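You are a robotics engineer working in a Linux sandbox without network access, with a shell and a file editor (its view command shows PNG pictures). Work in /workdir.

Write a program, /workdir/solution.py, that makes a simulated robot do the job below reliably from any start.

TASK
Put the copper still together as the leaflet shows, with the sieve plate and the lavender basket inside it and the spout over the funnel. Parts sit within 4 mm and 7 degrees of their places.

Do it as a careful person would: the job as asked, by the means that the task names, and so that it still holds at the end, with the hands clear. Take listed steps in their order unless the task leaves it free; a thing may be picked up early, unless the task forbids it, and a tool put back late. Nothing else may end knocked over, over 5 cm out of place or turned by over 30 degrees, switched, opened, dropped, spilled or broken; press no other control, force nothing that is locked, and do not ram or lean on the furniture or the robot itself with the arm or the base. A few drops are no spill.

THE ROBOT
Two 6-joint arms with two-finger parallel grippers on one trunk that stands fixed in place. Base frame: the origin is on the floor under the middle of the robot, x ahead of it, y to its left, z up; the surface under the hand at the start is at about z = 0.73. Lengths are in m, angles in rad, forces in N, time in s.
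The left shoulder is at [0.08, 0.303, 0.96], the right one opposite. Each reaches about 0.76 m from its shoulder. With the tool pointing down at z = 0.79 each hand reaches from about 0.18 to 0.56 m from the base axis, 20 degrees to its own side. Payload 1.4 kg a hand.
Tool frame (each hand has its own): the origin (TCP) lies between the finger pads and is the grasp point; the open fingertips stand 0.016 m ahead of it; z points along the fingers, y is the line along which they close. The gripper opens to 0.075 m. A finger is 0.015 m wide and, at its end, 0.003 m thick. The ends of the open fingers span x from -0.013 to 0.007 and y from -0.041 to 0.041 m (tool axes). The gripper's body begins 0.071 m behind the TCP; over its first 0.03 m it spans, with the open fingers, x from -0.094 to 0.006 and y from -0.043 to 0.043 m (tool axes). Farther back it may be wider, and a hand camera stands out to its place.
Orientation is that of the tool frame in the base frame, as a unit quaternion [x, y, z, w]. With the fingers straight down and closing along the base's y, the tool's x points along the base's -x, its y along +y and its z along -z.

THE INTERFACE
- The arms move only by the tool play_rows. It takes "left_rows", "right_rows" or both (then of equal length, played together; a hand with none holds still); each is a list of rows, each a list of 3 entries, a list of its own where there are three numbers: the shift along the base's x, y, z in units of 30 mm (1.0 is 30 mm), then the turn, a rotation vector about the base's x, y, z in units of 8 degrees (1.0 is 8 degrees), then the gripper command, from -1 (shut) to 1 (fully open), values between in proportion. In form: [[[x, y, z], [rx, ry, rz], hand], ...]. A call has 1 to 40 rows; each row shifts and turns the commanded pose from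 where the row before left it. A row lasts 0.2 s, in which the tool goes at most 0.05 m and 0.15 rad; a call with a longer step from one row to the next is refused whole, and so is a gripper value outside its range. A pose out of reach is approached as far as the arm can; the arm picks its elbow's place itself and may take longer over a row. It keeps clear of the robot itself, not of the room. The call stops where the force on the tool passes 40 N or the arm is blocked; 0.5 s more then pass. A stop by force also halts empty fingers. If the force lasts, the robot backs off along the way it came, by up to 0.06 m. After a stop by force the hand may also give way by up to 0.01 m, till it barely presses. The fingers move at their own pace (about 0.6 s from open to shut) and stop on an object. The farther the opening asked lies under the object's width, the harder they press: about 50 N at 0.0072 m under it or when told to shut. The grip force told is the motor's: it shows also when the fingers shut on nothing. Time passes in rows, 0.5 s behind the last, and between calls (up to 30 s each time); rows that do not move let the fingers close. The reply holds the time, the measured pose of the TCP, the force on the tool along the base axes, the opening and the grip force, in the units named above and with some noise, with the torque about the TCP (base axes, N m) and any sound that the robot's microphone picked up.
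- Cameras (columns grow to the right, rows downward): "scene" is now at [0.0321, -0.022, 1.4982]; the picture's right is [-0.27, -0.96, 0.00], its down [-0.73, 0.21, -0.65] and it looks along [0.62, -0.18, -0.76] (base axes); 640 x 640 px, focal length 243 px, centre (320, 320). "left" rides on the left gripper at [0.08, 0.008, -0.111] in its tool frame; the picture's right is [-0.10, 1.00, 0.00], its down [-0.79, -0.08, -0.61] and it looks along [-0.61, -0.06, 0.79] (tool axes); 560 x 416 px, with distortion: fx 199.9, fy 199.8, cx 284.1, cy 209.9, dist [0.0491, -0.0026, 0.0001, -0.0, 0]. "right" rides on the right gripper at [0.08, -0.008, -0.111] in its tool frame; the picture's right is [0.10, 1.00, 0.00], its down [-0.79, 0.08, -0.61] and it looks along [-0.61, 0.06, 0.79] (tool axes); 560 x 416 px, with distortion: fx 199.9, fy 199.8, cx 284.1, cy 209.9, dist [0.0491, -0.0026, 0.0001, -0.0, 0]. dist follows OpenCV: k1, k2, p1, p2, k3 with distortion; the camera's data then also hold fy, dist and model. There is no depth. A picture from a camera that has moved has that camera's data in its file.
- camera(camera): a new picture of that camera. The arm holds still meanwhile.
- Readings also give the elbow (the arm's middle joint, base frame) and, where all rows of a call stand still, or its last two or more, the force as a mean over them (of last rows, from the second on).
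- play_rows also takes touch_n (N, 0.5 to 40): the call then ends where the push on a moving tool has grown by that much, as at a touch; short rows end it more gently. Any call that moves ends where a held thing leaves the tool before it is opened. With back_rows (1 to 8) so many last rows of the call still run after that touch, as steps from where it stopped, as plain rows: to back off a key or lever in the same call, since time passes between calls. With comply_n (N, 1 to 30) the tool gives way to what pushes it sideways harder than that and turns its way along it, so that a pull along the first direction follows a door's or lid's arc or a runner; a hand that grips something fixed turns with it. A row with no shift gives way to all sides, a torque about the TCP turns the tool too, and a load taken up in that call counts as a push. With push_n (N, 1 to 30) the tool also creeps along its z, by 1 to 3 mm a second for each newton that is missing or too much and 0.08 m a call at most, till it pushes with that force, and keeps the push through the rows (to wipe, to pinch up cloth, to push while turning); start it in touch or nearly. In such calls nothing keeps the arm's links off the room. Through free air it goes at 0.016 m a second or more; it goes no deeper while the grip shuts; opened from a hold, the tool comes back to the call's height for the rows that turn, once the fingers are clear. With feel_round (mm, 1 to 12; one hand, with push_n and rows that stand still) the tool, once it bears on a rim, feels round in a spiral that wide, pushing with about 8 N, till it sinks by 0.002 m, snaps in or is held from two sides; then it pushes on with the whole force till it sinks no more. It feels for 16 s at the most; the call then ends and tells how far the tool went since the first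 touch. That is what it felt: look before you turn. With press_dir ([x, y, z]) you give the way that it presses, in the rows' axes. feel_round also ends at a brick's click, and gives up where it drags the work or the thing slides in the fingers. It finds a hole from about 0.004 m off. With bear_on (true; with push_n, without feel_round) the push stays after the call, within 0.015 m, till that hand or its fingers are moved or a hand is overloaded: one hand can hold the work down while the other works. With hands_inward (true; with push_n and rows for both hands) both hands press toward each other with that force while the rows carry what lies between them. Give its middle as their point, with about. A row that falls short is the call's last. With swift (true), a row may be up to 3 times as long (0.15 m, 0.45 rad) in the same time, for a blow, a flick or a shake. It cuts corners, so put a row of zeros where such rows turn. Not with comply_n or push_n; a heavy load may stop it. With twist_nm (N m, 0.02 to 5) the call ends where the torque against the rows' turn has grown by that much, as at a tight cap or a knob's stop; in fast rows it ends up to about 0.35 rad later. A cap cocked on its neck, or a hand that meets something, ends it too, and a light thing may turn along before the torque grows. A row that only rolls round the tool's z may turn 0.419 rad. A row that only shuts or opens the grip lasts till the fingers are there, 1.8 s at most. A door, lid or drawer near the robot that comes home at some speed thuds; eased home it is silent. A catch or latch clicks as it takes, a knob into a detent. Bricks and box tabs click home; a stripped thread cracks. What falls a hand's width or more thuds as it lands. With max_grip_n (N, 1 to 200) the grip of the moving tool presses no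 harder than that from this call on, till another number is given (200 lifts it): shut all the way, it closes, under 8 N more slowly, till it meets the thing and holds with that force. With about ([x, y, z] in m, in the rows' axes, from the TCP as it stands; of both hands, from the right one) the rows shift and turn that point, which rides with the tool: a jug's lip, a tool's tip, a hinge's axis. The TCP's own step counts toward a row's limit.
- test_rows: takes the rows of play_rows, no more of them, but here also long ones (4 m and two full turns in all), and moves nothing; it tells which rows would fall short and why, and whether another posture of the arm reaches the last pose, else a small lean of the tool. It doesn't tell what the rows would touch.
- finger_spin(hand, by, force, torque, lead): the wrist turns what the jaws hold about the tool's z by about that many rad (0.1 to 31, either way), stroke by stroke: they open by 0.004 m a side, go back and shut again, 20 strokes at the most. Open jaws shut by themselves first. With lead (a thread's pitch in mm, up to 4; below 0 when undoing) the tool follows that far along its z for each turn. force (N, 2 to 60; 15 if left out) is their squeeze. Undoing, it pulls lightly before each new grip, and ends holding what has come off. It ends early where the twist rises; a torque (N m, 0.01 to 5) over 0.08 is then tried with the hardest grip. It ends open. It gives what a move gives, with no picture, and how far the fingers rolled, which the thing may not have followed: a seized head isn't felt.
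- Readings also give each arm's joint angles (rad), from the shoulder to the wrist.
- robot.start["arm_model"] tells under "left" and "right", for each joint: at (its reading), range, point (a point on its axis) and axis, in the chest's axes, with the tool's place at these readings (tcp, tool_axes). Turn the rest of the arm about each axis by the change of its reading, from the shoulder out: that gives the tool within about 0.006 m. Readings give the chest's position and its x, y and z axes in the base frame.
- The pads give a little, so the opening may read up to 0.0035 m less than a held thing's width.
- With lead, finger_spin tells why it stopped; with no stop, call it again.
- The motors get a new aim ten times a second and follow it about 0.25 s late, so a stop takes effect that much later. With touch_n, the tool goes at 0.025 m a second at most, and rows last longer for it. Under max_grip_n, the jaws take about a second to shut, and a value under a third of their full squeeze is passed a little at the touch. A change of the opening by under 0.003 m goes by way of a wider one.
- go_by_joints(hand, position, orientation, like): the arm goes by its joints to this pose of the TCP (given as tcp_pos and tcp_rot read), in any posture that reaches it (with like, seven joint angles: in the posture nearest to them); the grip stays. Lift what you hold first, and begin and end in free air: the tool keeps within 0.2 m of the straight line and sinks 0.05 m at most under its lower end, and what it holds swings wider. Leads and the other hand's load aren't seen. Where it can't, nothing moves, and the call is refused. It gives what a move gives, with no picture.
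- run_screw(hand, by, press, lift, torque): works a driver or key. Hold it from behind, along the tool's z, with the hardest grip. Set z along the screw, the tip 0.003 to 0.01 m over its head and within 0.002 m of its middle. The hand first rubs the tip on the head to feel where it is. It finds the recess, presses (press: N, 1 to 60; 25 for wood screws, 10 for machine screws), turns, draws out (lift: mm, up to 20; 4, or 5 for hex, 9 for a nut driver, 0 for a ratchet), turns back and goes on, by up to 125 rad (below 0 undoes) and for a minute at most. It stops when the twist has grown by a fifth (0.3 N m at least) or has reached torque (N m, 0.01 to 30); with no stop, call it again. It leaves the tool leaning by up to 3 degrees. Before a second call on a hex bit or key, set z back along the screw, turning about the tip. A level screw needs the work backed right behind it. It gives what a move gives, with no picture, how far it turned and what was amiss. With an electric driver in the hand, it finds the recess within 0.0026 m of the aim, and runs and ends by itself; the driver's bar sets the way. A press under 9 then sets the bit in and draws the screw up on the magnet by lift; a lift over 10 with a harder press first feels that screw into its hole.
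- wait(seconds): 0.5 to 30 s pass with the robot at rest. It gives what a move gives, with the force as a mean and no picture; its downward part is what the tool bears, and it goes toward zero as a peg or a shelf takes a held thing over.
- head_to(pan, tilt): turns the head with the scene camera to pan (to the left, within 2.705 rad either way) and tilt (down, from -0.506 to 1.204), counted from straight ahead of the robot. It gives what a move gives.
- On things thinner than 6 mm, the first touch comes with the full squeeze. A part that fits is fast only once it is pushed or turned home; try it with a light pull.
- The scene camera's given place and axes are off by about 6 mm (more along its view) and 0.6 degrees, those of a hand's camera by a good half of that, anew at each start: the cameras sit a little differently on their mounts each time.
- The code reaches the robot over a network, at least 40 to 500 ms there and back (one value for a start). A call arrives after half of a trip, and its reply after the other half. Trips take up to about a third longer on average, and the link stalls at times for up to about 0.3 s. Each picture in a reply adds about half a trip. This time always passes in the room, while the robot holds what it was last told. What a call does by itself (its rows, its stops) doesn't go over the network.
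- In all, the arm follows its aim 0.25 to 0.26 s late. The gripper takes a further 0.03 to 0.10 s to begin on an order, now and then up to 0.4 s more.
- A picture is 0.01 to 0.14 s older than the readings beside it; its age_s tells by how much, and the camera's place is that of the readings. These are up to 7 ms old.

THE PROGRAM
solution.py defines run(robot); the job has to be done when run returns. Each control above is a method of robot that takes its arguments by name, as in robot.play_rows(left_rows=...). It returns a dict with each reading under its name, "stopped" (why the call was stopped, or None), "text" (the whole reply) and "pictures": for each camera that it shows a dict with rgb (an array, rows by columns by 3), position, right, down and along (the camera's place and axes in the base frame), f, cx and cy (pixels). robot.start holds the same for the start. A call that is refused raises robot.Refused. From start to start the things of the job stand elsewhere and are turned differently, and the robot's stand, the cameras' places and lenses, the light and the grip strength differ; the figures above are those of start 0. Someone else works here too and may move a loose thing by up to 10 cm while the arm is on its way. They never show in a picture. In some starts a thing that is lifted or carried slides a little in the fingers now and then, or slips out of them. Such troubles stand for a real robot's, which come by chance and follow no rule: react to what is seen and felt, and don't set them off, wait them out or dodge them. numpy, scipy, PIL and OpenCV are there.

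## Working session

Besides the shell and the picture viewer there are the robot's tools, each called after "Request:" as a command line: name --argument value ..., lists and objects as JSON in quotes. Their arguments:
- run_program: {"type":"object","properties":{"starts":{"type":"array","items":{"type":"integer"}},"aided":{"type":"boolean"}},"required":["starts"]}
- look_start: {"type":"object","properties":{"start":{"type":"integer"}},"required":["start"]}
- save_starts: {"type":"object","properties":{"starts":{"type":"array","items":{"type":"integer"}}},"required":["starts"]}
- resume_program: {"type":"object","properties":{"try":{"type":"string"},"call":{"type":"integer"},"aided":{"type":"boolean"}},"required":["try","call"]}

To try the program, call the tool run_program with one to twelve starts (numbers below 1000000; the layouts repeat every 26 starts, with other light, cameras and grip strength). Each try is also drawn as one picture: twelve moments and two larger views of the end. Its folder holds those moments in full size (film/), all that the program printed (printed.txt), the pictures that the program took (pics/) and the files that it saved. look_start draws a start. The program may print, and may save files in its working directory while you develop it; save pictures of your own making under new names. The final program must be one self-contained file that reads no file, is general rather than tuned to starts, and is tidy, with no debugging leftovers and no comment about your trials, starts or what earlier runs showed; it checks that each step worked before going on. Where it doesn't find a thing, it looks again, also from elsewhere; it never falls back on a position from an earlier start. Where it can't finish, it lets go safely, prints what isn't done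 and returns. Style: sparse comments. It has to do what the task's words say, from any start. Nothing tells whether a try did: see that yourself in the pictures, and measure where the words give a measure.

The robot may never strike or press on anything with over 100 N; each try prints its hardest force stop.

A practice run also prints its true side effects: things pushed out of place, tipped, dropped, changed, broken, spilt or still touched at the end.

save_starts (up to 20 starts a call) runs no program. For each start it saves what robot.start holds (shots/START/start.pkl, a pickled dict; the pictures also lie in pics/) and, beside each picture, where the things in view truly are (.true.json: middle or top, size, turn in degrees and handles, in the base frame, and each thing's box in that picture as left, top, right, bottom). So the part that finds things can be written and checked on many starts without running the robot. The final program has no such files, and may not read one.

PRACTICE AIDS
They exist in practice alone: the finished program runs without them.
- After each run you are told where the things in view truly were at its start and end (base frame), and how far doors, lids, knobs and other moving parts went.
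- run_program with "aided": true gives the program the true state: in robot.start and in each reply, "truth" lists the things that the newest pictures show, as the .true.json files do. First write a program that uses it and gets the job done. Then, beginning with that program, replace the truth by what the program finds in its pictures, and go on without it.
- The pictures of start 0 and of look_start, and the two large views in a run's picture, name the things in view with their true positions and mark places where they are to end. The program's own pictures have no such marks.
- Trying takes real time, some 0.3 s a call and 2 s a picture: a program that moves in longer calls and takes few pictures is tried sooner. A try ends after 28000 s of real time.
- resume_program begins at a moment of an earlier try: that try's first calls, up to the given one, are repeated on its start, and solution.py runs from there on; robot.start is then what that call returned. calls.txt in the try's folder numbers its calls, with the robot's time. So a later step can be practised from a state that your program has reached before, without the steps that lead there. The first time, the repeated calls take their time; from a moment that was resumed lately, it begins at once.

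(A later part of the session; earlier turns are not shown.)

```bash
cd /workdir; cat src/e_belief.py src/f_rig.py src/g_find.py
```

```text
# ---------------------------------------------------------------- estimation

def variances(*sigmas):
    return np.diag(np.concatenate([np.atleast_1d(s) for s in sigmas]) ** 2.0)


def loose(shift, turn):
    return variances([shift * MM] * 3, [turn * DEG] * 3)


def resting(shift, yaw, height=0.1, tilt=0.1):
    return variances(np.array([shift, shift, height]) * MM, np.array([tilt, tilt, yaw]) * DEG)


def both(R):
    return np.kron(np.eye(2), R[:3, :3])


ZEROS, PLAY, GIVE, STAND, LENS = slice(0, 6), slice(6, 12), slice(12, 17), slice(17, 23), slice(23, 29)
BACKLASH, SLACK = 2.1e-3, np.array([1.8, 0.8, 1.2, 1.5, 1.2, 1.2]) * 1e-3
COMPLIANCE = np.array([0.011, 0.009, 0.052, 0.12, 0.08])
ARM_PRIOR = variances(np.array([1, 1.3, 1.5, 2.5, 2.5, 2.5]) * DEG, SLACK, [0.004, 0.005, 0.015, 0.04, 0.05],
                      [5 * MM] * 3, np.array([0.7, 1, 0.01]) * DEG, np.array([2.5, 2.5, 4]) * MM, [0.5 * DEG] * 3)
HEAD_PRIOR = variances(np.array([6, 6, 12]) * MM, [0.8 * DEG] * 3)


class Belief:
    """One Kalman filter over the arms' errors (joint zeros, play, sag, camera mount) and the poses of all things."""

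    def __init__(self):
        self.error = {'left': np.zeros(29), 'right': np.zeros(29), 'scene': np.zeros(6)}
        self.q = {hand: np.zeros(6) for hand in HANDS}
        self.lag = {hand: 0.0 for hand in HANDS}
        self.pose, self.holder, self.slot, self.start, self.cov = {}, {}, {}, {}, np.zeros((0, 0))
        self.forget_certainty()

    def forget_certainty(self):
        """Makes room for going through the same pictures again, without drifting from the nominal robot."""
        priors = {'left': ARM_PRIOR, 'right': ARM_PRIOR, 'scene': HEAD_PRIOR}
        if self.start:
            self.correct(-sum(self.cov[:, self.slot[name]] @ (self.start[name] / np.diag(priors[name])) for name in priors))
        for name, prior in priors.items():
            self.reset(name, prior)
            self.error[name][PLAY] = 0
            self.start[name] = self.error[name].copy()

    def reset(self, name, cov):
        if name not in self.slot:
            self.slot[name] = slice(len(self.cov), len(self.cov) + len(cov))
            self.cov = np.pad(self.cov, (0, len(cov)))
        s = self.slot[name]
        self.cov[s], self.cov[:, s] = 0, 0
        self.cov[s, s] = cov

    def put(self, name, T, cov):
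        self.pose[name] = T
        self.holder.pop(name, None)
        self.reset(name, cov)

    def drop(self, name):
        self.pose.pop(name, None)
        self.holder.pop(name, None)

    def loosen(self, name, cov):
        self.cov[self.slot[name], self.slot[name]] += cov

    def advance(self, hand, q):
        """Takes a new joint reading. The first joint lags by its backlash; other play is forgotten with distance."""
        keep = np.exp(-norm(q - self.q[hand]) / 0.3)
        s = np.arange(PLAY.start, PLAY.stop) + self.slot[hand].start
        self.lag[hand] = np.clip(self.lag[hand] + self.q[hand][0] - q[0], -BACKLASH, BACKLASH)
        self.q[hand] = q
        self.error[hand][PLAY] *= keep
        self.cov[s] *= keep
        self.cov[:, s] *= keep
        self.cov[s, s] += (1 - keep ** 2) * SLACK ** 2

    def bend(self, hand, q):
        e = self.error[hand]
        return e[ZEROS] + e[PLAY] + sag(hand, q) @ (COMPLIANCE + e[GIVE]) + self.lag[hand] * np.eye(6)[0]

    def joints(self, hand):
        return self.q[hand] + self.bend(hand, self.q[hand])

    def reading_for(self, hand, joints):
        return joints - self.bend(hand, joints - self.bend(hand, joints))

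    def stand(self, hand):
        """Where the arm is really mounted, as a motion of its nominal place."""
        return nudged(frame(root(hand)), self.error[hand][STAND]) @ frame(-root(hand))

    def tool(self, hand):
        return self.stand(hand) @ forward(hand, self.joints(hand))

    def lens(self, name):
        e = self.error[name][-6:]
        return frame(e[:3], rot(e[3:]))

    def world(self, name):
        return self.tool(self.holder[name]) @ self.pose[name] if name in self.holder else self.pose[name]

    def camera(self, view):
        return (self.tool(view.name) @ MOUNT[view.name] if view.name in HANDS else view.told) @ self.lens(view.name)

    def tool_jacobian(self, hand):
        points, axes, _ = chain(hand, self.joints(hand))
        stand = self.stand(hand)
        points, axes = apply(stand, points), axes @ stand[:3, :3].T
        S = np.vstack([cross(points, axes).T, axes.T])
        A = np.zeros((6, len(self.cov)))
        A[:, self.slot[hand]] = np.hstack([S, S, S @ sag(hand, self.q[hand]), lever(points[0]), np.zeros((6, 6))])
        return A

    def camera_jacobian(self, view):
        A = self.tool_jacobian(view.name) if view.name in HANDS else np.zeros((6, len(self.cov)))
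        stop = self.slot[view.name].stop
        A[:, stop - 6:stop] = lever(view.pose[:3, 3]) @ both(view.pose)
        return A

    def jacobian(self, name):
        """How the state twists a thing, or a hand, about the world's origin."""
        if name in HANDS:
            return self.tool_jacobian(name)
        hand = self.holder.get(name)
        A = self.tool_jacobian(hand) if hand else np.zeros((6, len(self.cov)))
        A[:, self.slot[name]] = lever(self.world(name)[:3, 3]) @ (both(self.tool(hand)) if hand else np.eye(6))
        return A

    def hand_over(self, name, hand):
        """From now on the thing rides with this hand, or rests in the world if there is none."""
        T, A = self.world(name), self.jacobian(name)
        A = lever(-T[:3, 3]) @ (A - self.tool_jacobian(hand) if hand else A)
        self.holder.pop(name, None)
        if hand:
            self.holder[name] = hand
            T, A = inv(self.tool(hand)) @ T, both(self.tool(hand)).T @ A
        F = np.eye(len(self.cov))
        F[self.slot[name]] = A
        self.pose[name], self.cov = T, F @ self.cov @ F.T

    def correct(self, step):
        for name, s in self.slot.items():
            if name in self.error:
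                self.error[name] += step[s]
            elif name in self.pose:
                self.pose[name] = nudged(self.pose[name], step[s])

    def measure(self, A, miss, noise):
        gain = np.linalg.solve(A @ self.cov @ A.T + noise, A @ self.cov).T
        self.cov = self.cov - gain @ A @ self.cov
        self.cov = (self.cov + self.cov.T) / 2
        self.correct(gain @ miss)

    def centre_in_grip(self, name, point):
        """This point of a held thing lies midway between the pads."""
        T, A = self.pose[name], np.zeros((1, len(self.cov)))
        A[0, self.slot[name]] = np.r_[Y, cross(T[:3, :3] @ point, Y)]
        self.loosen(name, np.outer(A[0, self.slot[name]], A[0, self.slot[name]]) * (2 * MM) ** 2)
        self.measure(A, -apply(T, point)[1:2], variances(0.25 * MM))

    def observe(self, view, layout, wanted=None):
        """Fits all things to the edges of a picture. `layout` lists name, shape and pose of what may be in it."""
        identity, total, seen = np.eye(len(self.cov)), np.zeros(len(self.cov)), {}
        for lap in range(4):
            view.pose, view.blockers = self.camera(view), layout(view)
            camera, groups = self.camera_jacobian(view), []
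            for name, shape, T in view.blockers:
                owner = name.split(':')[0]
                if name.endswith(':') or (wanted and owner not in wanted) or not view.may_show(shape, T):
                    continue
                outline = Outline(view, shape, T, name)
                if len(outline) >= 8:
                    A = self.jacobian(owner) - camera
                    doubt = np.sqrt(dot(outline.jacobian @ (A @ self.cov @ A.T), outline.jacobian))
                    doubt = np.minimum(doubt, (20, 2, 1, 1)[lap])
                    centre = lever(apply(T, shape.centre))
                    floor = centre @ variances([0.08 * MM + 4e-4 * outline.range] * 3, [0.15 * MM / shape.radius] * 3) @ centre.T
                    groups.append((name, outline.search(min(int(3 + 2.5 * doubt.max()), 36)), A, doubt, floor))
            if not groups:
                return {}
            step = np.zeros(len(self.cov))
            if lap == 0 and np.median(np.concatenate([g[3] for g in groups])) > 2.5:
                step, ease = self.best_guess(groups, camera), (0.3, 0.2, 0.15, 0.1)
            else:
                ease = (1, 0.7, 0.5, 0.35, 0.2, 0.1, 0, 0, 0)
            for share in ease:
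                H, b = np.zeros_like(identity), np.zeros(len(identity))
                for name, outline, A, doubt, floor in groups:
                    J, blur = outline.jacobian, np.hypot(0.6, share * doubt)
                    moved = J @ (A @ step)
                    sure, miss = outline.match(moved, blur)
                    weighted = J.T * sure / blur ** 2
                    damp = np.linalg.inv(np.eye(6) + weighted @ J @ floor)
                    H += A.T @ (damp @ weighted @ J) @ A
                    b += A.T @ (damp @ weighted @ (miss + moved + J @ (A @ total)))
                posterior = np.linalg.solve(identity + self.cov @ H, self.cov)
                step = posterior @ b - total
            self.correct(step)
            total += step
            moves = {g[0]: g[1].jacobian @ (g[2] @ step) for g in groups}
            seen = {g[0]: (g[1].support(moves[g[0]]), g[1].weight.sum()) for g in groups}
            if max(np.percentile(abs(m), 80) for m in moves.values()) < 1.2 and ease[-1] == 0:
                break
        self.cov = (posterior + posterior.T) / 2
        view.pose, view.blockers = self.camera(view), layout(view)
        return seen

    def best_guess(self, groups, camera):
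        """Searches the camera poses that the belief allows for the one whose edges fit best."""
        spread_ = camera @ self.cov @ camera.T
        gain = self.cov @ camera.T @ np.linalg.inv(spread_)
        every = max(sum(len(g[1]) for g in groups) // 400, 1)
        J = np.vstack([g[1].jacobian @ (g[2] @ gain) for g in groups])[::every]
        found = np.vstack([g[1].found for g in groups])[::every]
        trust = np.vstack([g[1].trust * g[1].weight[:, None] for g in groups])[::every]
        rng, factor = np.random.default_rng(0), np.linalg.cholesky(spread_)
        offsets = np.arange(-60, 61)
        guesses = rng.normal(size=(3000, 6))
        for blur, jitter in ((4, 0.35), (3, 0.2), (2, 0.1), (1.5, 0.05), (1.2, 0)):
            table = (trust[..., None] * np.exp(-0.5 * ((found[..., None] - offsets) / blur) ** 2)).max(1)
            moved = np.clip(np.rint(guesses @ (J @ factor).T).astype(int) + 60, 0, 120)
            score = table[np.arange(len(J)), moved].sum(1) - 0.5 * dot(guesses, guesses)
            best = guesses[np.argsort(-score)[:30]]
            guesses = np.repeat(best, 40, 0) + jitter * rng.normal(size=(1200, 6))
        return gain @ factor @ best[0]


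# ---------------------------------------------------------------- the robot

def from_quaternion(q):
    return rot(2 * np.arctan2(norm(q[:3]), q[3]) * unit(np.array(q[:3], float)))


class Rig:
    """The robot's controls. All moves are relative to the last reading, which also updates the belief."""

    def __init__(self, robot, belief):
        self.robot, self.belief, self.reading = robot, belief, {}
        self.take(robot.start)
        self.opening = {hand: OPEN for hand in HANDS}

    def take(self, reply):
        self.reading.update(reply)
        for hand in HANDS:
            if hand + '_tcp_pos' in reply:
                T = frame(reply[hand + '_tcp_pos'], from_quaternion(reply[hand + '_tcp_rot']))
                self.belief.advance(hand, inverse(hand, T)[0])
        return reply.get('stopped')

    def width(self, hand):
        return self.reading[hand + '_grip_width']

    def pose(self, hand):
        return forward(hand, self.belief.q[hand])

    def play(self, hand, poses, still=2, **options):
        """Leads the hand through poses, one a row. Returns why it was stopped, if it was."""
        poses = [self.pose(hand), *poses]
        steps = [difference(b, a) for a, b in zip(poses, poses[1:])] + [np.zeros(6)] * still
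        grip = float(np.clip(2 * self.opening[hand] / OPEN - 1, -1, 1))
        rows = [[(s[:3] / 0.03).tolist(), (s[3:] / (8 * DEG)).tolist(), grip] for s in steps]
        for first in range(0, len(rows), 40):
            stopped = self.take(self.robot.play_rows(**{hand + '_rows': rows[first:first + 40]}, **options))
            if stopped:
                return stopped
        return None

    def follow(self, hand, route, pace=0.035, **options):
        """Moves along straight lines in joint space through these readings, easing in and out."""
        route = np.array([self.belief.q[hand], *route])
        leg, t = spread(abs(np.diff(route, axis=0)).max(1) + 1e-9, 0.004)
        poses = forward(hand, np.vstack([route[:1], route[leg] + np.diff(route, axis=0)[leg] * t[:, None], route[-1:]]))
        turn = norm(np.diff(poses[:, :3, :3], axis=0), axis=(1, 2)) / np.sqrt(2)
        run = np.r_[0, np.cumsum(np.maximum(norm(np.diff(poses[:, :3, 3], axis=0), axis=1) / pace, turn / (3.3 * pace)))]
        speeds = np.minimum(np.arange(int(run[-1]) + 4) + 1, 3)
        marks = np.cumsum(np.minimum(speeds, speeds[::-1]))
        return self.play(hand, poses[np.searchsorted(run, marks / marks[-1] * run[-1]).clip(0, len(run) - 1)], **options)

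    def set_opening(self, hand, width, **options):
        self.opening[hand] = width
        return self.play(hand, [], **options)

    def photo(self, camera):
        view = View(camera, self.robot.camera(camera=camera)['pictures'][camera])
        if camera in HANDS:
            self.belief.advance(camera, inverse(camera, view.told @ inv(MOUNT[camera]))[0])
        view.q, view.width = dict(self.belief.q), {hand: self.width(hand) for hand in HANDS}
        return view


# ---------------------------------------------------------------- finding things

SUPPORTS = ('table', 'base', 'boiler board', 'cooler board')
TELLTALES = ({WALNUT}, {COPPER}, {PURPLE, BLUE, BRASS}, {BLACK, PINE, WHITE})


def grid(centre, half, step, levels):
    xs, ys = (c + np.arange(-round(h / step), round(h / step) + 1) * step for c, h in zip(centre, half))
    return np.stack(np.meshgrid(xs, ys, levels, indexing='ij'), -1)


class Clues:
    """What a view offers to a search: edges by direction, colours, and the pixels that nothing explains yet."""

    def __init__(self, view):
        self.view, self.bins = view, view.tint_bins(cv2.blur(view.rgb, (2, 2)) if view.name in HANDS else view.rgb)
        gx, gy = gradients(view)
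        xx, xy, yy = dot(gx, gx), dot(gx, gy), dot(gy, gy)
        across = [np.sqrt(np.maximum(c * c * xx + 2 * c * s * xy + s * s * yy, 0)).astype(np.float32)
                  for c, s in turns(2, np.arange(8) * np.pi / 8)[:, :2, 0]]
        strength = (np.maximum(across[d] - 1.5 * across[d - 4], 0) for d in range(8))
        self.edges = np.array([cv2.dilate(e / (e + 10), np.ones((3, 3))) for e in strength], np.float16)
        self.busy = np.clip(np.sqrt(xx + yy) / 15 - 0.3, 0, 1)
        self.green = cv2.blur(LIKENESS[GREEN][self.bins], (5, 5)) > 0.7
        self.free = None

    def explain(self, layout):
        view = self.view
        view.blockers, free = layout, 1 - cv2.dilate(self.green.astype(np.uint8), np.ones((5, 5)))
        for name, shape, T in layout:
            if name in SUPPORTS:
                for p in Outline(view, shape, T, name, 2).pixels:
                    cv2.circle(free, p.round().astype(int), 2, 0, -1)
            if view.may_show(shape, T):
                for hull in shape.hulls[name in SUPPORTS:]:
                    corners = cv2.convexHull(view.project(apply(T, hull))[0].round().astype(np.int32))
                    cv2.fillConvexPoly(free, corners, 0)
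                    cv2.polylines(free, [corners], True, 0, 2)
        self.free = free

    def interest(self, shape, points):
        """How much unexplained detail in the shape's colours lies where these points show, and whether they show."""
        colours = next(list(c & shape.colours) for c in TELLTALES if c & shape.colours)
        detail = 1 if WALNUT in colours else self.busy + 0.15 * (1 - LIKENESS[[GREY, PINE]].max(0)[self.bins])
        image = (LIKENESS[colours].max(0) ** 3)[self.bins] * self.free * detail
        blur = min(shape.radius / 4, 0.01) * self.view.f[0] / (self.view.pose[2, 3] - TABLE + 0.05)
        image, room = (cv2.GaussianBlur(a.astype(np.float32), (0, 0), blur) for a in (image, self.free))
        pixels, inside = self.view.project(points)
        x, y = np.moveaxis(pixels.astype(int) * inside[..., None], -1, 0)
        return np.sqrt(image[y, x] / (room[y, x] + 0.05)), inside * room[y, x]

    def scan(self, shape, T, shifts):
        """The evidence for the shape at each small shift from a pose."""
        outline = Outline(self.view, shape, T, spacing=3, alone=True)
        centre, (width, height) = apply(T, shape.centre), self.view.size
        moves = np.rint(self.view.project(centre + shifts)[0] - self.view.project(centre)[0]).astype(int) @ (1, width)
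        on, near, far = ((np.rint(outline.pixels + s * outline.normal).astype(int) @ (1, width) + moves[:, None])
                         .clip(0, width * height - 1) for s in (0, -2, 2))
        direction = np.rint(np.arctan2(*outline.normal.T[::-1]) * 8 / np.pi).astype(int) % 8
        fits = self.edges.reshape(8, -1)[direction, on].astype(np.float32)
        for at, colour in ((near, outline.rows[:, 12]), (far, outline.rows[:, 13])):
            fits *= 0.15 + 0.85 * LIKENESS[colour.astype(int), self.bins.ravel()[at]]
        return ((fits - 0.2) * self.free.ravel()[on]) @ outline.weight


def fit(shape, T, prior, views):
    """Refines a pose on the edges of several views. Returns it with its support and the number of edges behind that."""
    total, firm = np.zeros(6), np.linalg.inv(prior)
    for reach, blurs in ((6, (3, 2, 1.5)), (3, (1.5, 1, 0.8)), (2, (0.8, 0.7))):
        outlines = [o.search(reach) for o in (Outline(view, shape, T) for view in views) if len(o)]
        slopes, step = [o.jacobian @ lever(apply(T, shape.centre)) for o in outlines], np.zeros(6)
        for blur in blurs:
            H, b = firm.copy(), -firm @ (total + step)
            for outline, J in zip(outlines, slopes):
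                sure, miss = outline.match(J @ step, blur)
                H, b = H + 0.5 * (J.T * sure) @ J / blur ** 2, b + 0.5 * (J.T * sure) @ miss / blur ** 2
            step += np.linalg.solve(H, b)
        T, total = nudged(T @ frame(shape.centre), step) @ frame(-shape.centre), total + step
    weight = sum(o.weight.sum() for o in outlines)
    return T, sum(o.match(J @ step, 0.8)[0].sum() for o, J in zip(outlines, slopes)) / (weight + 10), weight


def seeds(shape, clues, places, count, tried=()):
    """The most promising of these places (x, y, level, 3) for the middle of a shape."""
    values, shares = zip(*(c.interest(shape, places) for c in clues))
    score = (np.sum(np.multiply(values, shares), 0) / (np.sum(shares, 0) + 0.7)).max(2)
    score = cv2.GaussianBlur(score, (0, 0), 70 * shape.radius, borderType=cv2.BORDER_CONSTANT)
    found = []
    while len(found) < count and score.max() > 0:
        best = places[np.unravel_index(score.argmax(), score.shape)][0, :2]
        score[norm(places[:, :, 0, :2] - best, axis=-1) < 0.015 + min(shape.radius / 3, 0.02)] = 0
        if all(norm(best - spot) > 0.008 for spot in tried):
            found.append(best)
    return found


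def ground_map(clues, places, worth, unexplained=True):
    """The mean worth of the colours that the views show at these places."""
    total, weight = 0, 0.05
    for clue in clues:
        pixels, inside = clue.view.project(places)
        x, y = np.moveaxis(pixels.astype(int) * inside[..., None], -1, 0)
        share = inside * (clue.free[y, x] | (clue.green[y, x] & (not unexplained))) * 0.3 / norm(places - clue.view.pose[:3, 3], axis=-1)
        total, weight = total + share * worth[clue.bins[y, x]], weight + share
    return total / weight


def best_patch(values, places, half):
    """Middle and rotation of the rectangle that covers the most value on a grid."""
    step, options = norm(places[1, 0] - places[0, 0]), []
    cells = grid((0, 0), [norm(half)] * 2, step, [0])[:, :, 0]
    for R in spins(45, np.pi):
        kernel = (abs(cells @ R)[..., :2] < half).all(-1)
        score = cv2.filter2D(values, -1, kernel / kernel.sum(), borderType=cv2.BORDER_CONSTANT)
        options.append((score.max(), places.reshape(-1, 3)[score.argmax(), :2], R))
    return max(options, key=lambda o: o[0])[1:]


def best_views(clues, point, count):
    def merit(clue):
        pixel, inside = clue.view.project(point)
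        x, y = np.clip(pixel.astype(int), 8, clue.view.size - 8)
        return inside * (0.02 + clue.free[y - 8:y + 8, x - 8:x + 8].mean()) / norm(point - clue.view.pose[:3, 3])
    return [c for c in sorted(clues, key=merit, reverse=True)[:count] if merit(c) > 0]


def candidates(shape, clues, spots, rotations, floors, prior, keep, looks=5):
    """Fitted poses near these spots, as (support, edges, pose), best first."""
    reach, step = (0.012 + shape.radius / 5, 0.002) if shape.radius < 0.1 else (0.024, 0.004)
    rough, corners = [], np.vstack(shape.hulls)
    for spot in spots:
        shifts = grid((0, 0), (reach, reach), step, floors(spot)).reshape(-1, 3)
        views = best_views(clues, np.r_[spot, TABLE + shape.centre[2]], 3 if shape.radius < 0.1 else 4)
        for R in rotations if views else ():
            T = frame(np.r_[spot - (R @ shape.centre)[:2], TABLE - (corners @ R[2]).min()], R)
            score = sum(c.scan(shape, T, shifts) for c in views)
            rough.append((score.max(), shifted(T, shifts[score.argmax()])))
    rough.sort(key=lambda r: -r[0])
    tried, fitted = [], []
    for score, T in rough:
        if len(tried) < keep and not any(norm(difference(T, U) * (1, 1, 1, 0.02, 0.02, 0.02)) < 0.007 for U in tried):
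            tried.append(T)
            T, support, weight = fit(shape, T, prior, [c.view for c in best_views(clues, apply(T, shape.centre), looks)])
            fitted.append((support, weight, T))
    return sorted(fitted, key=lambda f: -f[0])
```

```bash
cd /workdir; cat src/h_world.py
```

```text
# ---------------------------------------------------------------- the world as believed

BOARDS = ('boiler board', 'cooler board')
SURE = 0.42  # share of a thing's edges that a picture must confirm


def spins(count, period=2 * np.pi):
    return turns(2, np.arange(count) * period / count)


FLOORS = {'boiler board': (0.012, 0.008), 'cooler board': (0.016, 0.004), 'base': (0.016,)}
SLOTS = {'pillar': (-0.07, -0.105, 0), 'swan': (0, 0.112, 0)}  # their holders on the cooler board
RECESSES = [(-0.052, 0.092, 0.03), (0.052, 0.092, 0.02), (0.052, -0.005, 0.02)]
TUB = Shape(PARTS['bucket'].shape.pieces[0])


@functools.cache
def attitudes(name, upright):
    """The rotations in which a part is looked for: standing, or else leaning and lying."""
    if upright:
        return spins(24) if name == 'swan' else spins(6, np.pi / 2) if name == 'pillar' else spins(1)
    if name == 'swan':
        return [R @ turns(0, side * np.pi / 2) for side in (1, -1) for R in spins(24)]
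    return [R @ turns(1, tilt * DEG) for tilt in [20, 40] + rest_tilts(name)
            for R in spins(max(int(20 * np.sin(tilt * DEG)), 1))]


def rest_tilts(name):
    """The tilts other than upright at which a part can lie on a level surface, in degrees."""
    shape, angles = TUB if name == 'bucket' else SHAPES[name], np.arange(0, 181, 2)
    heights = ((shape.cloud.mean(0) - np.vstack(shape.hulls)) @ turns(1, angles * DEG)[:, 2].T).max(0)
    return [a for k, a in enumerate(angles) if a > 50 and heights[k] <= heights[k - 6:k + 7].min()]


def straightened(shape, T):
    return frame(apply(T, shape.centre), turns(2, yaw_of(T))) @ frame(-shape.centre)


class World:
    def __init__(self):
        self.belief, self.cloth, self.log = Belief(), np.zeros((0, 3)), {}

    def arm(self, hand):
        return Arm(hand, self.belief.stand(hand))

    def layout(self, view):
        """Name, shape and pose of all that a view may show. A name that ends in a colon only hides things."""
        belief = self.belief
        return [(name, SHAPES[name], belief.world(name)) for name in belief.pose] + self.robot_layout(view)

    def robot_layout(self, view):
        layout = [('platform:', PLATFORM, np.eye(4))]
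        for hand in HANDS:
            T, own = self.belief.tool(hand), view.name == hand
            layout += [(f'{hand}:{side}' if own else ':', shape, T @ frame(Y * side * view.width[hand] / 2))
                       for side, shape in FINGERS.items()] + [(':', PALM, T)]
            if not own:
                arm = Tube(limbs(hand, self.belief.joints(hand)) / MM, LIMB_RADIUS / MM, ANY)
                layout += [(':', CAMERAS[hand], T), (':', Shape(arm, step=0.06), np.eye(4))]
        return layout

    def observe(self, view, wanted=None):
        seen = self.belief.observe(view, self.layout, wanted)
        view.fixed = [entry for entry in view.blockers if ':' in entry[0]]
        return seen

    def review(self, views):
        """Goes through the pictures again, now that more is known of what they show."""
        belief, now = self.belief, dict(self.belief.q)
        belief.forget_certainty()
        for name, T in belief.pose.items():
            belief.reset(name, self.doubt(name, T))
        for view in views:
            for hand in HANDS:
                belief.advance(hand, view.q[hand])
            self.observe(view)
        for hand in HANDS:
            belief.advance(hand, now[hand])

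    @staticmethod
    def doubt(name, T):
        if name not in PARTS:
            return resting(15, 3)
        return resting(3, 10, 2) if tilt_of(T) < 1e-3 else loose(3, 8)

    def explain(self, clues, without=()):
        things = [(n, SHAPES[n], self.belief.world(n)) for n in self.belief.pose if n not in without]
        for clue in clues:
            clue.explain(things + clue.view.fixed)

    def places(self, step, heights):
        return grid(self.belief.pose['table'][:2, 3] - (0.07, 0), (0.28, 0.53), step, TABLE + np.array(heights))

    def find_fixture(self, name, clues):
        shape = SHAPES[name]
        self.explain(clues, [name])
        if name == 'table':
            spots, rotations = grid((0.55, -0.15), (0.2, 0.3), 0.05, [0]).reshape(-1, 3)[:, :2], spins(1)
        elif name == 'leaflet':
            spots = grid(self.belief.pose['table'][:2, 3] + (0.2, -0.1), (0.1, 0.3), 0.05, [0]).reshape(-1, 3)[:, :2]
            rotations = turns(2, np.arange(-120, -59, 6) * DEG)
        else:
            spots, rotations = seeds(shape, clues, self.places(0.005, [0.014]), 5), spins(60)
        return candidates(shape, clues, spots, rotations, lambda spot: [0], resting(10, 4), 5)

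    def place_fixture(self, name, clues):
        found = self.find_fixture(name, clues)
        if found and found[0][0] > (SURE if name != 'table' else 0.2):
            self.belief.put(name, flat(*found[0][2][:2, 3], TABLE, yaw_of(found[0][2])), resting(15, 3))

    def find_boards(self, clues):
        self.explain(clues, BOARDS)
        places = self.places(0.005, [0.014])[:, :, 0]
        wood = ground_map(clues, places, LIKENESS[PINE] - LIKENESS[GREY])
        left = places[..., 1] > self.belief.pose['table'][1, 3]
        for name, side in zip(BOARDS, (left, ~left)):
            spot, R = best_patch(wood * side, places, (0.1, 0.145))
            rotations = [R @ turns(2, (half + a) * DEG) for half in (0, 180) for a in (-3, 0, 3)]
            found = candidates(SHAPES[name], clues, [spot], rotations, lambda spot: [0], resting(10, 4), 4, 8)
            if found and found[0][0] > SURE:
                self.belief.put(name, flat(*found[0][2][:2, 3], TABLE, yaw_of(found[0][2])), resting(15, 3))

    def floors(self, spot):
        """The heights above the table at which a thing may stand near a spot."""
        heights, inside = [], False
        for name in FLOORS.keys() & self.belief.pose.keys():
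            beyond = (abs(apply(inv(self.belief.pose[name]), np.r_[spot, 0])) - SHAPES[name].cloud.max(0))[:2].max()
            heights += FLOORS[name] * int(beyond < 0.025)
            inside |= beyond < -0.025
        return sorted(set(heights + [0] * (not inside)))

    def collides(self, name, T):
        points = apply(T, SHAPES[name].cloud[::7])
        return any(norm(apply(U, SHAPES[n].centre) - points.mean(0)) < 0.1
                   and (SHAPES[n].distance(apply(inv(U), points)) < -2 * MM).mean() > 0.05
                   for n, U in self.belief.pose.items() if n in PARTS and n != name and n not in self.belief.holder)

    def polish(self, name, T, clues):
        """Fits a part once more, finds the bucket's spout, and sets it straight if it seems to stand."""
        shape = SHAPES[name]
        clues = best_views(clues, apply(T, shape.centre), 6)
        if name == 'bucket':
            options = [T @ frame(R=R) for R in spins(60)]
            T = max(options, key=lambda U: sum(c.scan(shape, U, np.zeros((1, 3)))[0] for c in clues))
        views = [c.view for c in clues]
        T, support, _ = fit(shape, T, loose(3, 10), views)
        if tilt_of(T) < 20 * DEG:
            U, standing, _ = fit(shape, straightened(shape, T), resting(3, 10, 3), views)
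            if standing > support - 0.04 or tilt_of(T) < 4 * DEG:
                return straightened(shape, U), standing
        return T, support

    def find_parts(self, names, clues):
        """Accepts the clearest finds first, so that their pixels no longer mislead the search for the rest."""
        belief, tried, pool = self.belief, {(name, upright): [] for name in names for upright in (True, False)}, []
        for upright, count, bar in ((True, 2, 0.56), (True, 2, 0.56), (True, 3, 0.53), (False, 2, 0.5), (True, 6, 0.47),
                                    (False, 3, 0.44), (False, 3, 0.38)):
            missing = [name for name in names if name not in belief.pose]
            if missing:
                self.explain(clues)
            for name in missing:
                shape, before = TUB if name == 'bucket' else SHAPES[name], tried[name, upright]
                if name in SLOTS and upright and not before and 'cooler board' in belief.pose:
                    spots = [apply(belief.pose['cooler board'], np.array(SLOTS[name]))[:2]]
                else:
                    heights = shape.centre[2] + np.array([0, 0.014] if upright else [-0.01, 0.004])
                    spots = seeds(shape, clues, self.places(0.005, heights), count, before)
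                before += spots
                found = candidates(shape, clues, spots, attitudes(name, upright), self.floors,
                                   loose(3, 6 if upright else 12), count + 1)
                pool += [(support, name, T) for support, _, T in found if support > 0.3]
            for support, name, T in sorted(pool, key=lambda entry: -entry[0]):
                if support > bar - 0.08 and name not in belief.pose and not self.collides(name, T):
                    T, better = self.polish(name, T, clues)
                    if max(support, better) > bar:
                        belief.put(name, T, self.doubt(name, T))
                        self.log[name] = (support, better, bar)

    def find_cloth(self, clues):
        """Models green cloth as a mound over its footprint."""
        self.explain(clues)
        places = self.places(0.003, [0.01])[:, :, 0]
        green = ground_map(clues, places, LIKENESS[GREEN] ** 2, False) > 0.5
        depth = cv2.distanceTransform(cv2.morphologyEx(green.astype(np.uint8), cv2.MORPH_OPEN, np.ones((5, 5))), cv2.DIST_L2, 3)
        self.cloth = (places + Z * np.minimum(0.003 * 1.6 * depth, 0.11)[..., None])[depth > 0]

    def terrain(self, without=(), floor=TABLE):
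        belief = self.belief
        points = [apply(T, SHAPES[name].cloud) for name, T in belief.pose.items()
                  if name not in (*without, 'table', *belief.holder)]
        y = belief.pose['table'][1, 3] if 'table' in belief.pose else -0.03
        slabs = [(rectangle(-0.03, 0, 0.11, 0.09), 2), (rectangle(0.35, y - 0.62, 0.55, 0.05), 2), (rectangle(0.45, y + 0.7, 0.45, 0.05), 0.95)]
        return Terrain(np.vstack(points + [self.cloth]), [(np.array(outline), top) for outline, top in slabs], floor)

    def free_spots(self, name, terrain, count=14):
        """Level spots with room for a part, well spread, away from the base and the table's edge."""
        belief, reach = self.belief, SHAPES[name].radius
        spots = grid(belief.pose['table'][:2, 3], (0.31, 0.49), 0.01, [0]).reshape(-1, 3)
        ring = np.vstack([spins(16)[:, 0] * r for r in np.linspace(0, 0.8 * reach + 0.006, 6)])
        heights = terrain.layers[0, terrain.cells(spots[:, None] + ring)]
        spots[:, 2] = heights[:, 0]
        good = (np.ptp(heights, axis=1) < MM) & (spots[:, 2] < TABLE + 0.02)
        good &= SHAPES['base'].distance(apply(inv(belief.pose['base']), spots)) > reach + 0.02
        for x, y, r in RECESSES * ('boiler board' in belief.pose):
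            for side in (1, -1):
                good &= norm(spots - apply(belief.pose['boiler board'], side * np.array([x, y, 0])), axis=1) > r + reach
        spots = spots[good & (np.min([norm(spots - root(hand), axis=1) for hand in HANDS], 0) < 0.58)]
        merit = terrain.room(spots + 0.035 * Z + (TABLE + 0.016 - spots[:, 2:]) * Z) - 0.05 * norm(spots[:, :2] - (0.38, -0.05), axis=1)
        chosen = []
        while len(chosen) < count and len(spots):
            chosen.append(spots[merit.argmax()])
            far = norm(spots - chosen[-1], axis=1) > 0.06
            spots, merit = spots[far], merit[far]
        return chosen

    def goal(self, name):
        """Where a part belongs, given where the parts under it are."""
        pose, part = self.belief.pose, PARTS[name]
        yaw, parent = yaw_of(pose['base']), pose[part.parent]
        if name == 'swan':
            inlet, outlet = apply(pose['helmet'], 0.056 * Z), apply(parent, part.seat[:3, 3] * Z)
            return flat(*(inlet + outlet)[:2] / 2, outlet[2], np.arctan2(*(outlet - inlet)[1::-1]))
        if name == 'bucket':
            yaw += wrap(yaw_of(parent) - yaw, np.pi / 2)
        return flat(*apply(parent, part.seat[:3, 3]), yaw)
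```

```bash
cd /workdir; cat src/i_plan.py
```

```text
# ---------------------------------------------------------------- obstacles and paths

CELL, RINGS = 2 * MM, (0, 1, 2, 3, 5, 8, 12, 18, 24, 28, 32, 36)
NOTHING, EFFORT = np.zeros((0, 3)), np.array([1, 1, 0.8, 0.5, 0.5, 0.3])
PARK = {hand: np.array([0.1 * side, -0.45, 2.05, 1.3, 0, 0]) for hand, side in HANDS.items()}


class Terrain:
    """A height map of points and slabs. What is clear of it is also clear all the way up."""

    def __init__(self, points, slabs=(), floor=TABLE):
        corners = np.vstack([points[:, :2]] + [outline for outline, _ in slabs])
        self.low = corners.min(0) - 0.08
        self.size = ((corners.max(0) + 0.08 - self.low) / CELL).astype(int)
        heights = np.full(self.size, floor, np.float32)
        np.maximum.at(heights.ravel(), self.cells(points), points[:, 2])
        heights = cv2.morphologyEx(heights, cv2.MORPH_CLOSE, np.ones((3, 3)))
        for outline, top in slabs:
            inside = cv2.fillConvexPoly(np.zeros(self.size, np.uint8), ((outline - self.low) / CELL).astype(np.int32)[:, ::-1], 1)
            heights[(inside > 0) & (heights < top)] = top
        self.layers = np.empty((len(RINGS), heights.size), np.float32)
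        for k in range(RINGS[-1] + 1):
            if k in RINGS:
                self.layers[RINGS.index(k)] = heights.ravel()
            heights = cv2.dilate(heights, cv2.getStructuringElement(cv2.MORPH_RECT if k % 2 else cv2.MORPH_CROSS, (3, 3)))

    def cells(self, points):
        x, y = (((points[..., k] - self.low[k]) / CELL).astype(np.int32).clip(0, self.size[k] - 1) for k in (0, 1))
        return x * self.size[1] + y

    def room(self, points, rings=len(RINGS)):
        """At least so far are these points from everything."""
        cells, z = self.cells(points), points[..., 2].astype(np.float32)
        room = np.minimum(z - self.layers[0, cells], RINGS[rings - 1] * CELL)
        for k in range(1, rings):
            room = np.minimum(room, np.maximum(z - self.layers[k, cells], RINGS[k - 1] * CELL))
        (_, _, under), (front, side, top) = PLATFORM.cloud.min(0), PLATFORM.cloud.max(0)
        beyond = np.maximum(np.maximum(points[..., 0] - front, abs(points[..., 1]) - side), np.maximum(z - top, under - z))
        return np.minimum(room, beyond)

    def lift(self, points, ring):
        """How far these points must rise to be above all that lies within a ring's reach of them."""
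        return max((self.layers[ring, self.cells(points)] - points[:, 2]).max(), 0)


@functools.cache
def probes(hand, *widths):
    """Points on a gripper that opens to these widths, with the room that each must keep."""
    cloud = FINGERS[1].cloud
    tip = np.vstack([FINGERS[1].pieces[0].corners, thinned(cloud[cloud[:, 2] > -0.012], 7 * MM)])
    shank = np.vstack([p.corners for p in FINGERS[1].pieces[1:]] + [thinned(cloud[cloud[:, 2] < -0.012], 0.016)])
    finger_points = np.vstack([tip + Y * w / 2 for w in widths] + [np.unique(shank, axis=0) + Y * max(widths) / 2])
    body = np.vstack([PALM.cloud[PALM.cloud[:, 2] > -0.15], CAMERAS[hand].cloud])
    points = np.vstack([finger_points, finger_points * (1, -1, 1), thinned(body, 0.024), PALM.pieces[0].corners,
                        CAMERAS[hand].pieces[0].corners])
    return points, np.interp(-points[:, 2], (-0.005, 0.03, 0.07), (1.5 * MM, 4 * MM, 8 * MM))


def bulk(hand, q):
    """Centres of spheres that cover a gripper roughly."""
    return apply(forward(hand, q), np.array([[0, 0, -0.01], [0.05, 0, -0.11], [-0.01, 0, -0.08], [-0.07, 0, -0.08]]))


class Arm:
    """An arm where it is believed to be mounted, for planning in true joint angles."""

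    def __init__(self, hand, stand):
        self.hand, self.stand = hand, stand

    def tool(self, q):
        return self.stand @ forward(self.hand, q)

    def joints(self, T):
        return inverse(self.hand, inv(self.stand) @ T)

    def link_room(self, terrain, q):
        """Room between the links and the terrain, the arm's own shoulder and the other arm, which is parked."""
        hand, idle = self.hand, other(self.hand)
        points, gripper, links = chain(hand, q)[0], bulk(hand, q), limbs(hand, q)
        own = segment_distance(gripper, points[..., :2, :] - [0.1 * Z, 0 * Z], points[..., 1:3, :]).min((-1, -2)) - 0.1
        parked = np.vstack([bulk(idle, PARK[idle]), limbs(idle, PARK[idle])[::2]])
        apart = norm(np.concatenate([gripper, links[..., -3:, :]], -2)[..., None, :] - parked, axis=-1).min((-1, -2))
        ahead = dot(points[..., 4, :] - root(hand), turns(2, q[..., 0])[..., 0]) - 0.08
        return np.min([terrain.room(apply(self.stand, links)).min(-1) - LIMB_RADIUS, own, apart - 0.14, ahead], 0)

    def room(self, terrain, q, width, load=NOTHING):
        """Room round the whole arm. `load` holds points in the tool's frame."""
        points, keep = probes(self.hand, round(width, 3))
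        points, keep = np.vstack([points, load]), np.r_[keep, np.full(len(load), 2 * MM)]
        return np.minimum((terrain.room(apply(self.tool(q), points), 8) - keep).min(-1), self.link_room(terrain, q))

    def hover(self, terrain, T, width, load=NOTHING):
        """The lowest pose straight above this one from which the arm can travel."""
        poses = shifted(T, np.outer(np.arange(0.02, 0.125, 0.005), Z))
        q, margin = self.joints(poses)
        room = np.minimum(self.room(terrain, q, width, load), 0.018)
        worse = (margin < 0.04) | ((room < 0) & (np.maximum.accumulate(room) > 0))
        return poses[np.where(np.cumsum(worse), -1, room).argmax()]

    def route(self, terrain, start, goal, width, load=NOTHING, wanted=0.014):
        """Joint positions that lead to the goal with room to spare, or None."""
        ends = np.array([start, goal])
        tools, at_ends = self.tool(ends), np.minimum(self.room(terrain, ends, width, load), wanted) - 2.5 * MM

        def clear(a, b):
            q = np.linspace(a, b, int(abs(b - a).max() / 0.025) + 2)
            away = norm(self.tool(q)[:, None, :3, 3] - tools[:, :3, 3], axis=2)
            return (self.room(terrain, q, width, load) >= np.minimum(wanted, (at_ends + 0.15 * away).min(1))).all()

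        if clear(start, goal):
            return [goal]
        rng = np.random.default_rng(0)
        shifts = np.vstack([np.outer([0.03, 0.06, 0.1, 0.15], Z), rng.normal(size=(100, 3)) * 0.05 + 0.04 * Z])
        between = rng.dirichlet((1, 1, 0.5), 500) @ [start, goal, PARK[self.hand]]
        between += rng.normal(size=(500, 6)) * (0.2, 0.3, 0.3, 0.3, 0.2, 0.3) - (0, 0.15, 0.1, 0, 0, 0)
        nodes = np.vstack([self.joints(shifted(tools[:, None], shifts))[0].reshape(-1, 6), between, PARK[self.hand]])
        nodes = nodes[(nodes > LOWEST + 0.1).all(1) & (nodes < HIGHEST - 0.1).all(1) & (nodes[:, 2] > 0.65)]
        nodes = np.vstack([ends, nodes[self.room(terrain, nodes, width, load) > wanted + 2 * MM]])
        lengths, checked = norm((nodes[:, None] - nodes) * EFFORT, axis=2) + 0.15, set()
        for _ in range(400):
            path, before = [0], dijkstra(lengths, indices=1, return_predecessors=True)[1]
            if before[0] < 0:
                break
            while path[-1] != 1:
                path.append(before[path[-1]])
            legs = set(zip(path, path[1:]))
            blocked = [leg for leg in legs - checked if not clear(*nodes[list(leg)])]
            if not blocked:
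                return nodes[path[1:]]
            checked |= legs
            for a, b in blocked:
                lengths[a, b] = lengths[b, a] = 0
        return None


# ---------------------------------------------------------------- grasps and relays

AROUND = 24
SPARE = 0.018  # how much wider than a part the fingers come down
LET_GO = 0.012


class Grasps:
    """Tool poses in a part's frame, one row of them round the grip's axis for each place, depth and lean."""

    def __init__(self, name):
        part, rows = PARTS[name], []
        cloud, around = thinned(part.shape.cloud, 4 * MM), np.arange(AROUND) * 2 * np.pi / AROUND
        for a, b, width in part.grips:
            axis, length = frame(a, aligning(Z, unit(b - a))), norm(b - a)
            sites = [length / 2] if length < 0.012 else np.linspace(4 * MM, length - 4 * MM, int(length / 0.015) + 2)
            for site, depth, lean in itertools.product(sites, (1 * MM, 5.5 * MM, 10 * MM), np.arange(-130, 131, 10) * DEG):
                poses = axis @ frame(site * Z, pointing(around, lean)) @ frame(-depth * Z)
                x, _, z = apply(inv(poses[0]), np.linspace(a, b, 30)).T
                contact = length * ((z < 0.0135) & (z > -0.015) & (x < 0.005) & (x > 0.867 * z - 0.0135)).mean()
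                near = apply(inv(poses if part.ways == 1 else poses[:1]), cloud)
                near[..., 1] = abs(near[..., 1]) - width / 2
                pinched = np.min([p.distance(near).min(-1) for p in FINGERS[1].pieces[:2]], 0) < -1.2 * MM
                cost = (1 - min(contact / 0.014, 1)) * 2.5 + np.where(pinched, np.inf, np.zeros(AROUND))
                cost[(np.arange(AROUND) % 6 > 0) & (part.ways == 4)] = np.inf
                if contact > 3.5 * MM and np.isfinite(cost).any():
                    rows.append((poses, cost, width, np.array([a, b])))
        self.poses, self.cost, self.width, self.axis = map(np.array, zip(*rows))
        self.name, self.ways = name, part.ways or AROUND

    def room(self, terrain, hand, tools, rows, widths):
        room = np.zeros(len(tools))
        for width in set(self.width[rows]):
            points, keep = probes(hand, *(min(width + w, OPEN) for w in widths))
            these = np.flatnonzero(self.width[rows] == width)
            for some in np.array_split(these, len(these) // 400 + 1):
                room[some] = (terrain.room(apply(tools[some], points), 6) - keep).min(1, initial=1)
        return room

    def own_cost(self, R, spare):
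        """What each grasp costs wherever the part rests in this rotation, the fingers coming straight down."""
        cloud, tools = apply(frame(X, R), SHAPES[self.name].cloud), frame(X, R) @ self.poses
        lean = np.arccos(-tools[..., 2, 2].clip(-1, 1))
        cost = self.cost + (lean / (45 * DEG)) ** 2 + (tools[..., 2, 1] / 0.4) ** 2
        cost[(lean > 95 * DEG) | (abs(tools[..., 2, 1]) > 0.65)] = np.inf
        if not PARTS[self.name].ways and R[2, 2] > 0.9999:
            row = np.flatnonzero(np.isfinite(cost[:, 0]))
            which, picks = row, tools[row, 0]
        else:
            which = np.nonzero(np.isfinite(cost))
            row, picks = which[0], tools[which]
        extra = tightness(self.room(Terrain(cloud, floor=-1), 'right', picks, row, [spare]) + 1.5 * MM)
        cost[which] += extra[:, None] if which is row else extra
        return cost

    def costs(self, arms, terrain, T, own, spare, rise=0.03):
        """The cost of every grasp for each arm with the part at T: (arms, rows, around)."""
        costs = np.full((len(arms), *own.shape), np.inf, np.float32)
        row, column = np.nonzero(np.isfinite(own))
        tools = T @ self.poses[row, column]
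        for k, arm in enumerate(arms):
            q, margin = arm.joints(np.array([tools, shifted(tools, rise * Z)]))
            margin = margin.min(0)
            good = np.flatnonzero(margin > 0.07)
            room = self.room(terrain, arm.hand, tools[good], row[good], [0, spare])
            if T[0, 3] < 0.3:
                room = np.minimum(room, self.room(terrain, arm.hand, shifted(tools[good], rise * Z), row[good], [spare]))
            room = np.minimum(room, arm.link_room(terrain, q[:, good]).min(0) / 2)
            costs[k, row[good], column[good]] = own[row[good], column[good]] + tightness(room) \
                + 3 * np.exp(-margin[good] / 0.15) + 0.15 * dot(q[0, good, 4:], q[0, good, 4:])
        return costs

    def folded(self, costs):
        """The least cost among grasps that the part's symmetry makes alike."""
        return costs.reshape(2, -1, self.ways, AROUND // self.ways).min(2)


def tightness(room):
    return np.where(room > -1.2 * MM, 4 * np.exp(-np.maximum(room, -0.01) / (2.5 * MM)) + 8 * (room < 0), np.inf)


grasps_of = functools.cache(Grasps)



def standing(name, R, spot):
    """The pose of a part in this rotation with its middle over a spot and its lowest point on it."""
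    shape = SHAPES[name]
    return frame(spot - np.r_[(R @ shape.centre)[:2], (np.vstack(shape.hulls) @ R[2]).min()], R)


def plan_transfer(name, T, goal, arms, terrain, spots):
    """The next carry that brings a part nearer to its goal, if need be by way of free spots.

    Returns the cost, the hand, the grasp, its row, the part's pose at release and whether that is the goal.
    """
    grasps = grasps_of(name)
    take = grasps.costs(arms, terrain, T, grasps.own_cost(T[:3, :3], SPARE), SPARE)
    first = grasps.folded(take)

    def step(target, put, cost, final):
        k, row, fold = np.unravel_index((first + grasps.folded(put)).argmin(), first.shape)
        a, b = (fold + c[k, row, fold::first.shape[2]].argmin() * first.shape[2] for c in (take, put))
        return cost, arms[k].hand, grasps.poses[row, a], row, target @ flat(0, 0, 0, (b - a) * 2 * np.pi / AROUND), final

    best, last = (np.inf,), np.zeros_like(first)
    if goal is not None:
        rise = terrain.lift(apply(goal, SHAPES[name].cloud), 3) + 0.02
        put = grasps.costs(arms, terrain, goal, grasps.own_cost(goal[:3, :3], LET_GO), LET_GO, rise)
        last = grasps.folded(put)
        best = step(goal, put, (first + last).min(), True)
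    stops, penalty = [], 6 if name in TOPPLY else 3
    for group in relay_attitudes(name, T) if np.isfinite(first).any() and np.isfinite(last).any() else ():
        if best[0] < (13 if not stops else 22):
            break
        for release, rest, yaws in group:
            own = grasps.own_cost(release, LET_GO), grasps.own_cost(rest, SPARE)
            for spot, R in itertools.product(spots(), spins(yaws)):
                target = standing(name, R @ release, spot)
                put = grasps.costs(arms, terrain, target, own[0], LET_GO)
                again = grasps.costs(arms, terrain, standing(name, R @ rest, spot), own[1], SPARE)
                stops.append((target, put, grasps.folded(put).ravel() + penalty + 2 * (release is not rest), grasps.folded(again).ravel()))
        if stops:
            puts, takes = (np.array([stop[k] for stop in stops]) for k in (2, 3))
            onward = (takes + last.ravel()).min(1) if goal is not None else np.zeros(len(stops))
            onward = np.minimum(onward, (takes + (puts + onward[:, None]).min(0)).min(1))
            total = (first.ravel() + puts).min(1) + onward
            if total.min() < best[0]:
                best = step(*stops[total.argmin()][:2], total.min(), False)
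    return best if np.isfinite(best[0]) else None


TOPPLY = ('funnel', 'thermometer', 'pillar')
SQUAT = ('burner', 'basket', 'sieve', 'flask', 'stove', 'bucket', 'coil')


def relay_attitudes(name, T):
    """Groups of ways to put a part down for a while: its rotation at release and at rest, and how many yaws to try."""
    if name == 'swan':
        return [[(R, R, 8) for R in turns(0, np.array([-88, 88]) * DEG)]]
    upright = np.eye(3)
    lying = [turns(1, tilt * DEG) for tilt in rest_tilts(name) if tilt < 170]
    if name == 'bucket':
        lying = [T[:3, :3]] * int(abs(tilt_of(T) - np.pi / 2) < 0.1)
    rocking = [(turns(1, 20 * DEG), upright, 6)] * (name in SQUAT and not PARTS[name].ways)
    return [[(upright, upright, {0: 1, 4: 5, 1: 8}[PARTS[name].ways])], rocking + [(R, R, 8) for R in lying]]
```

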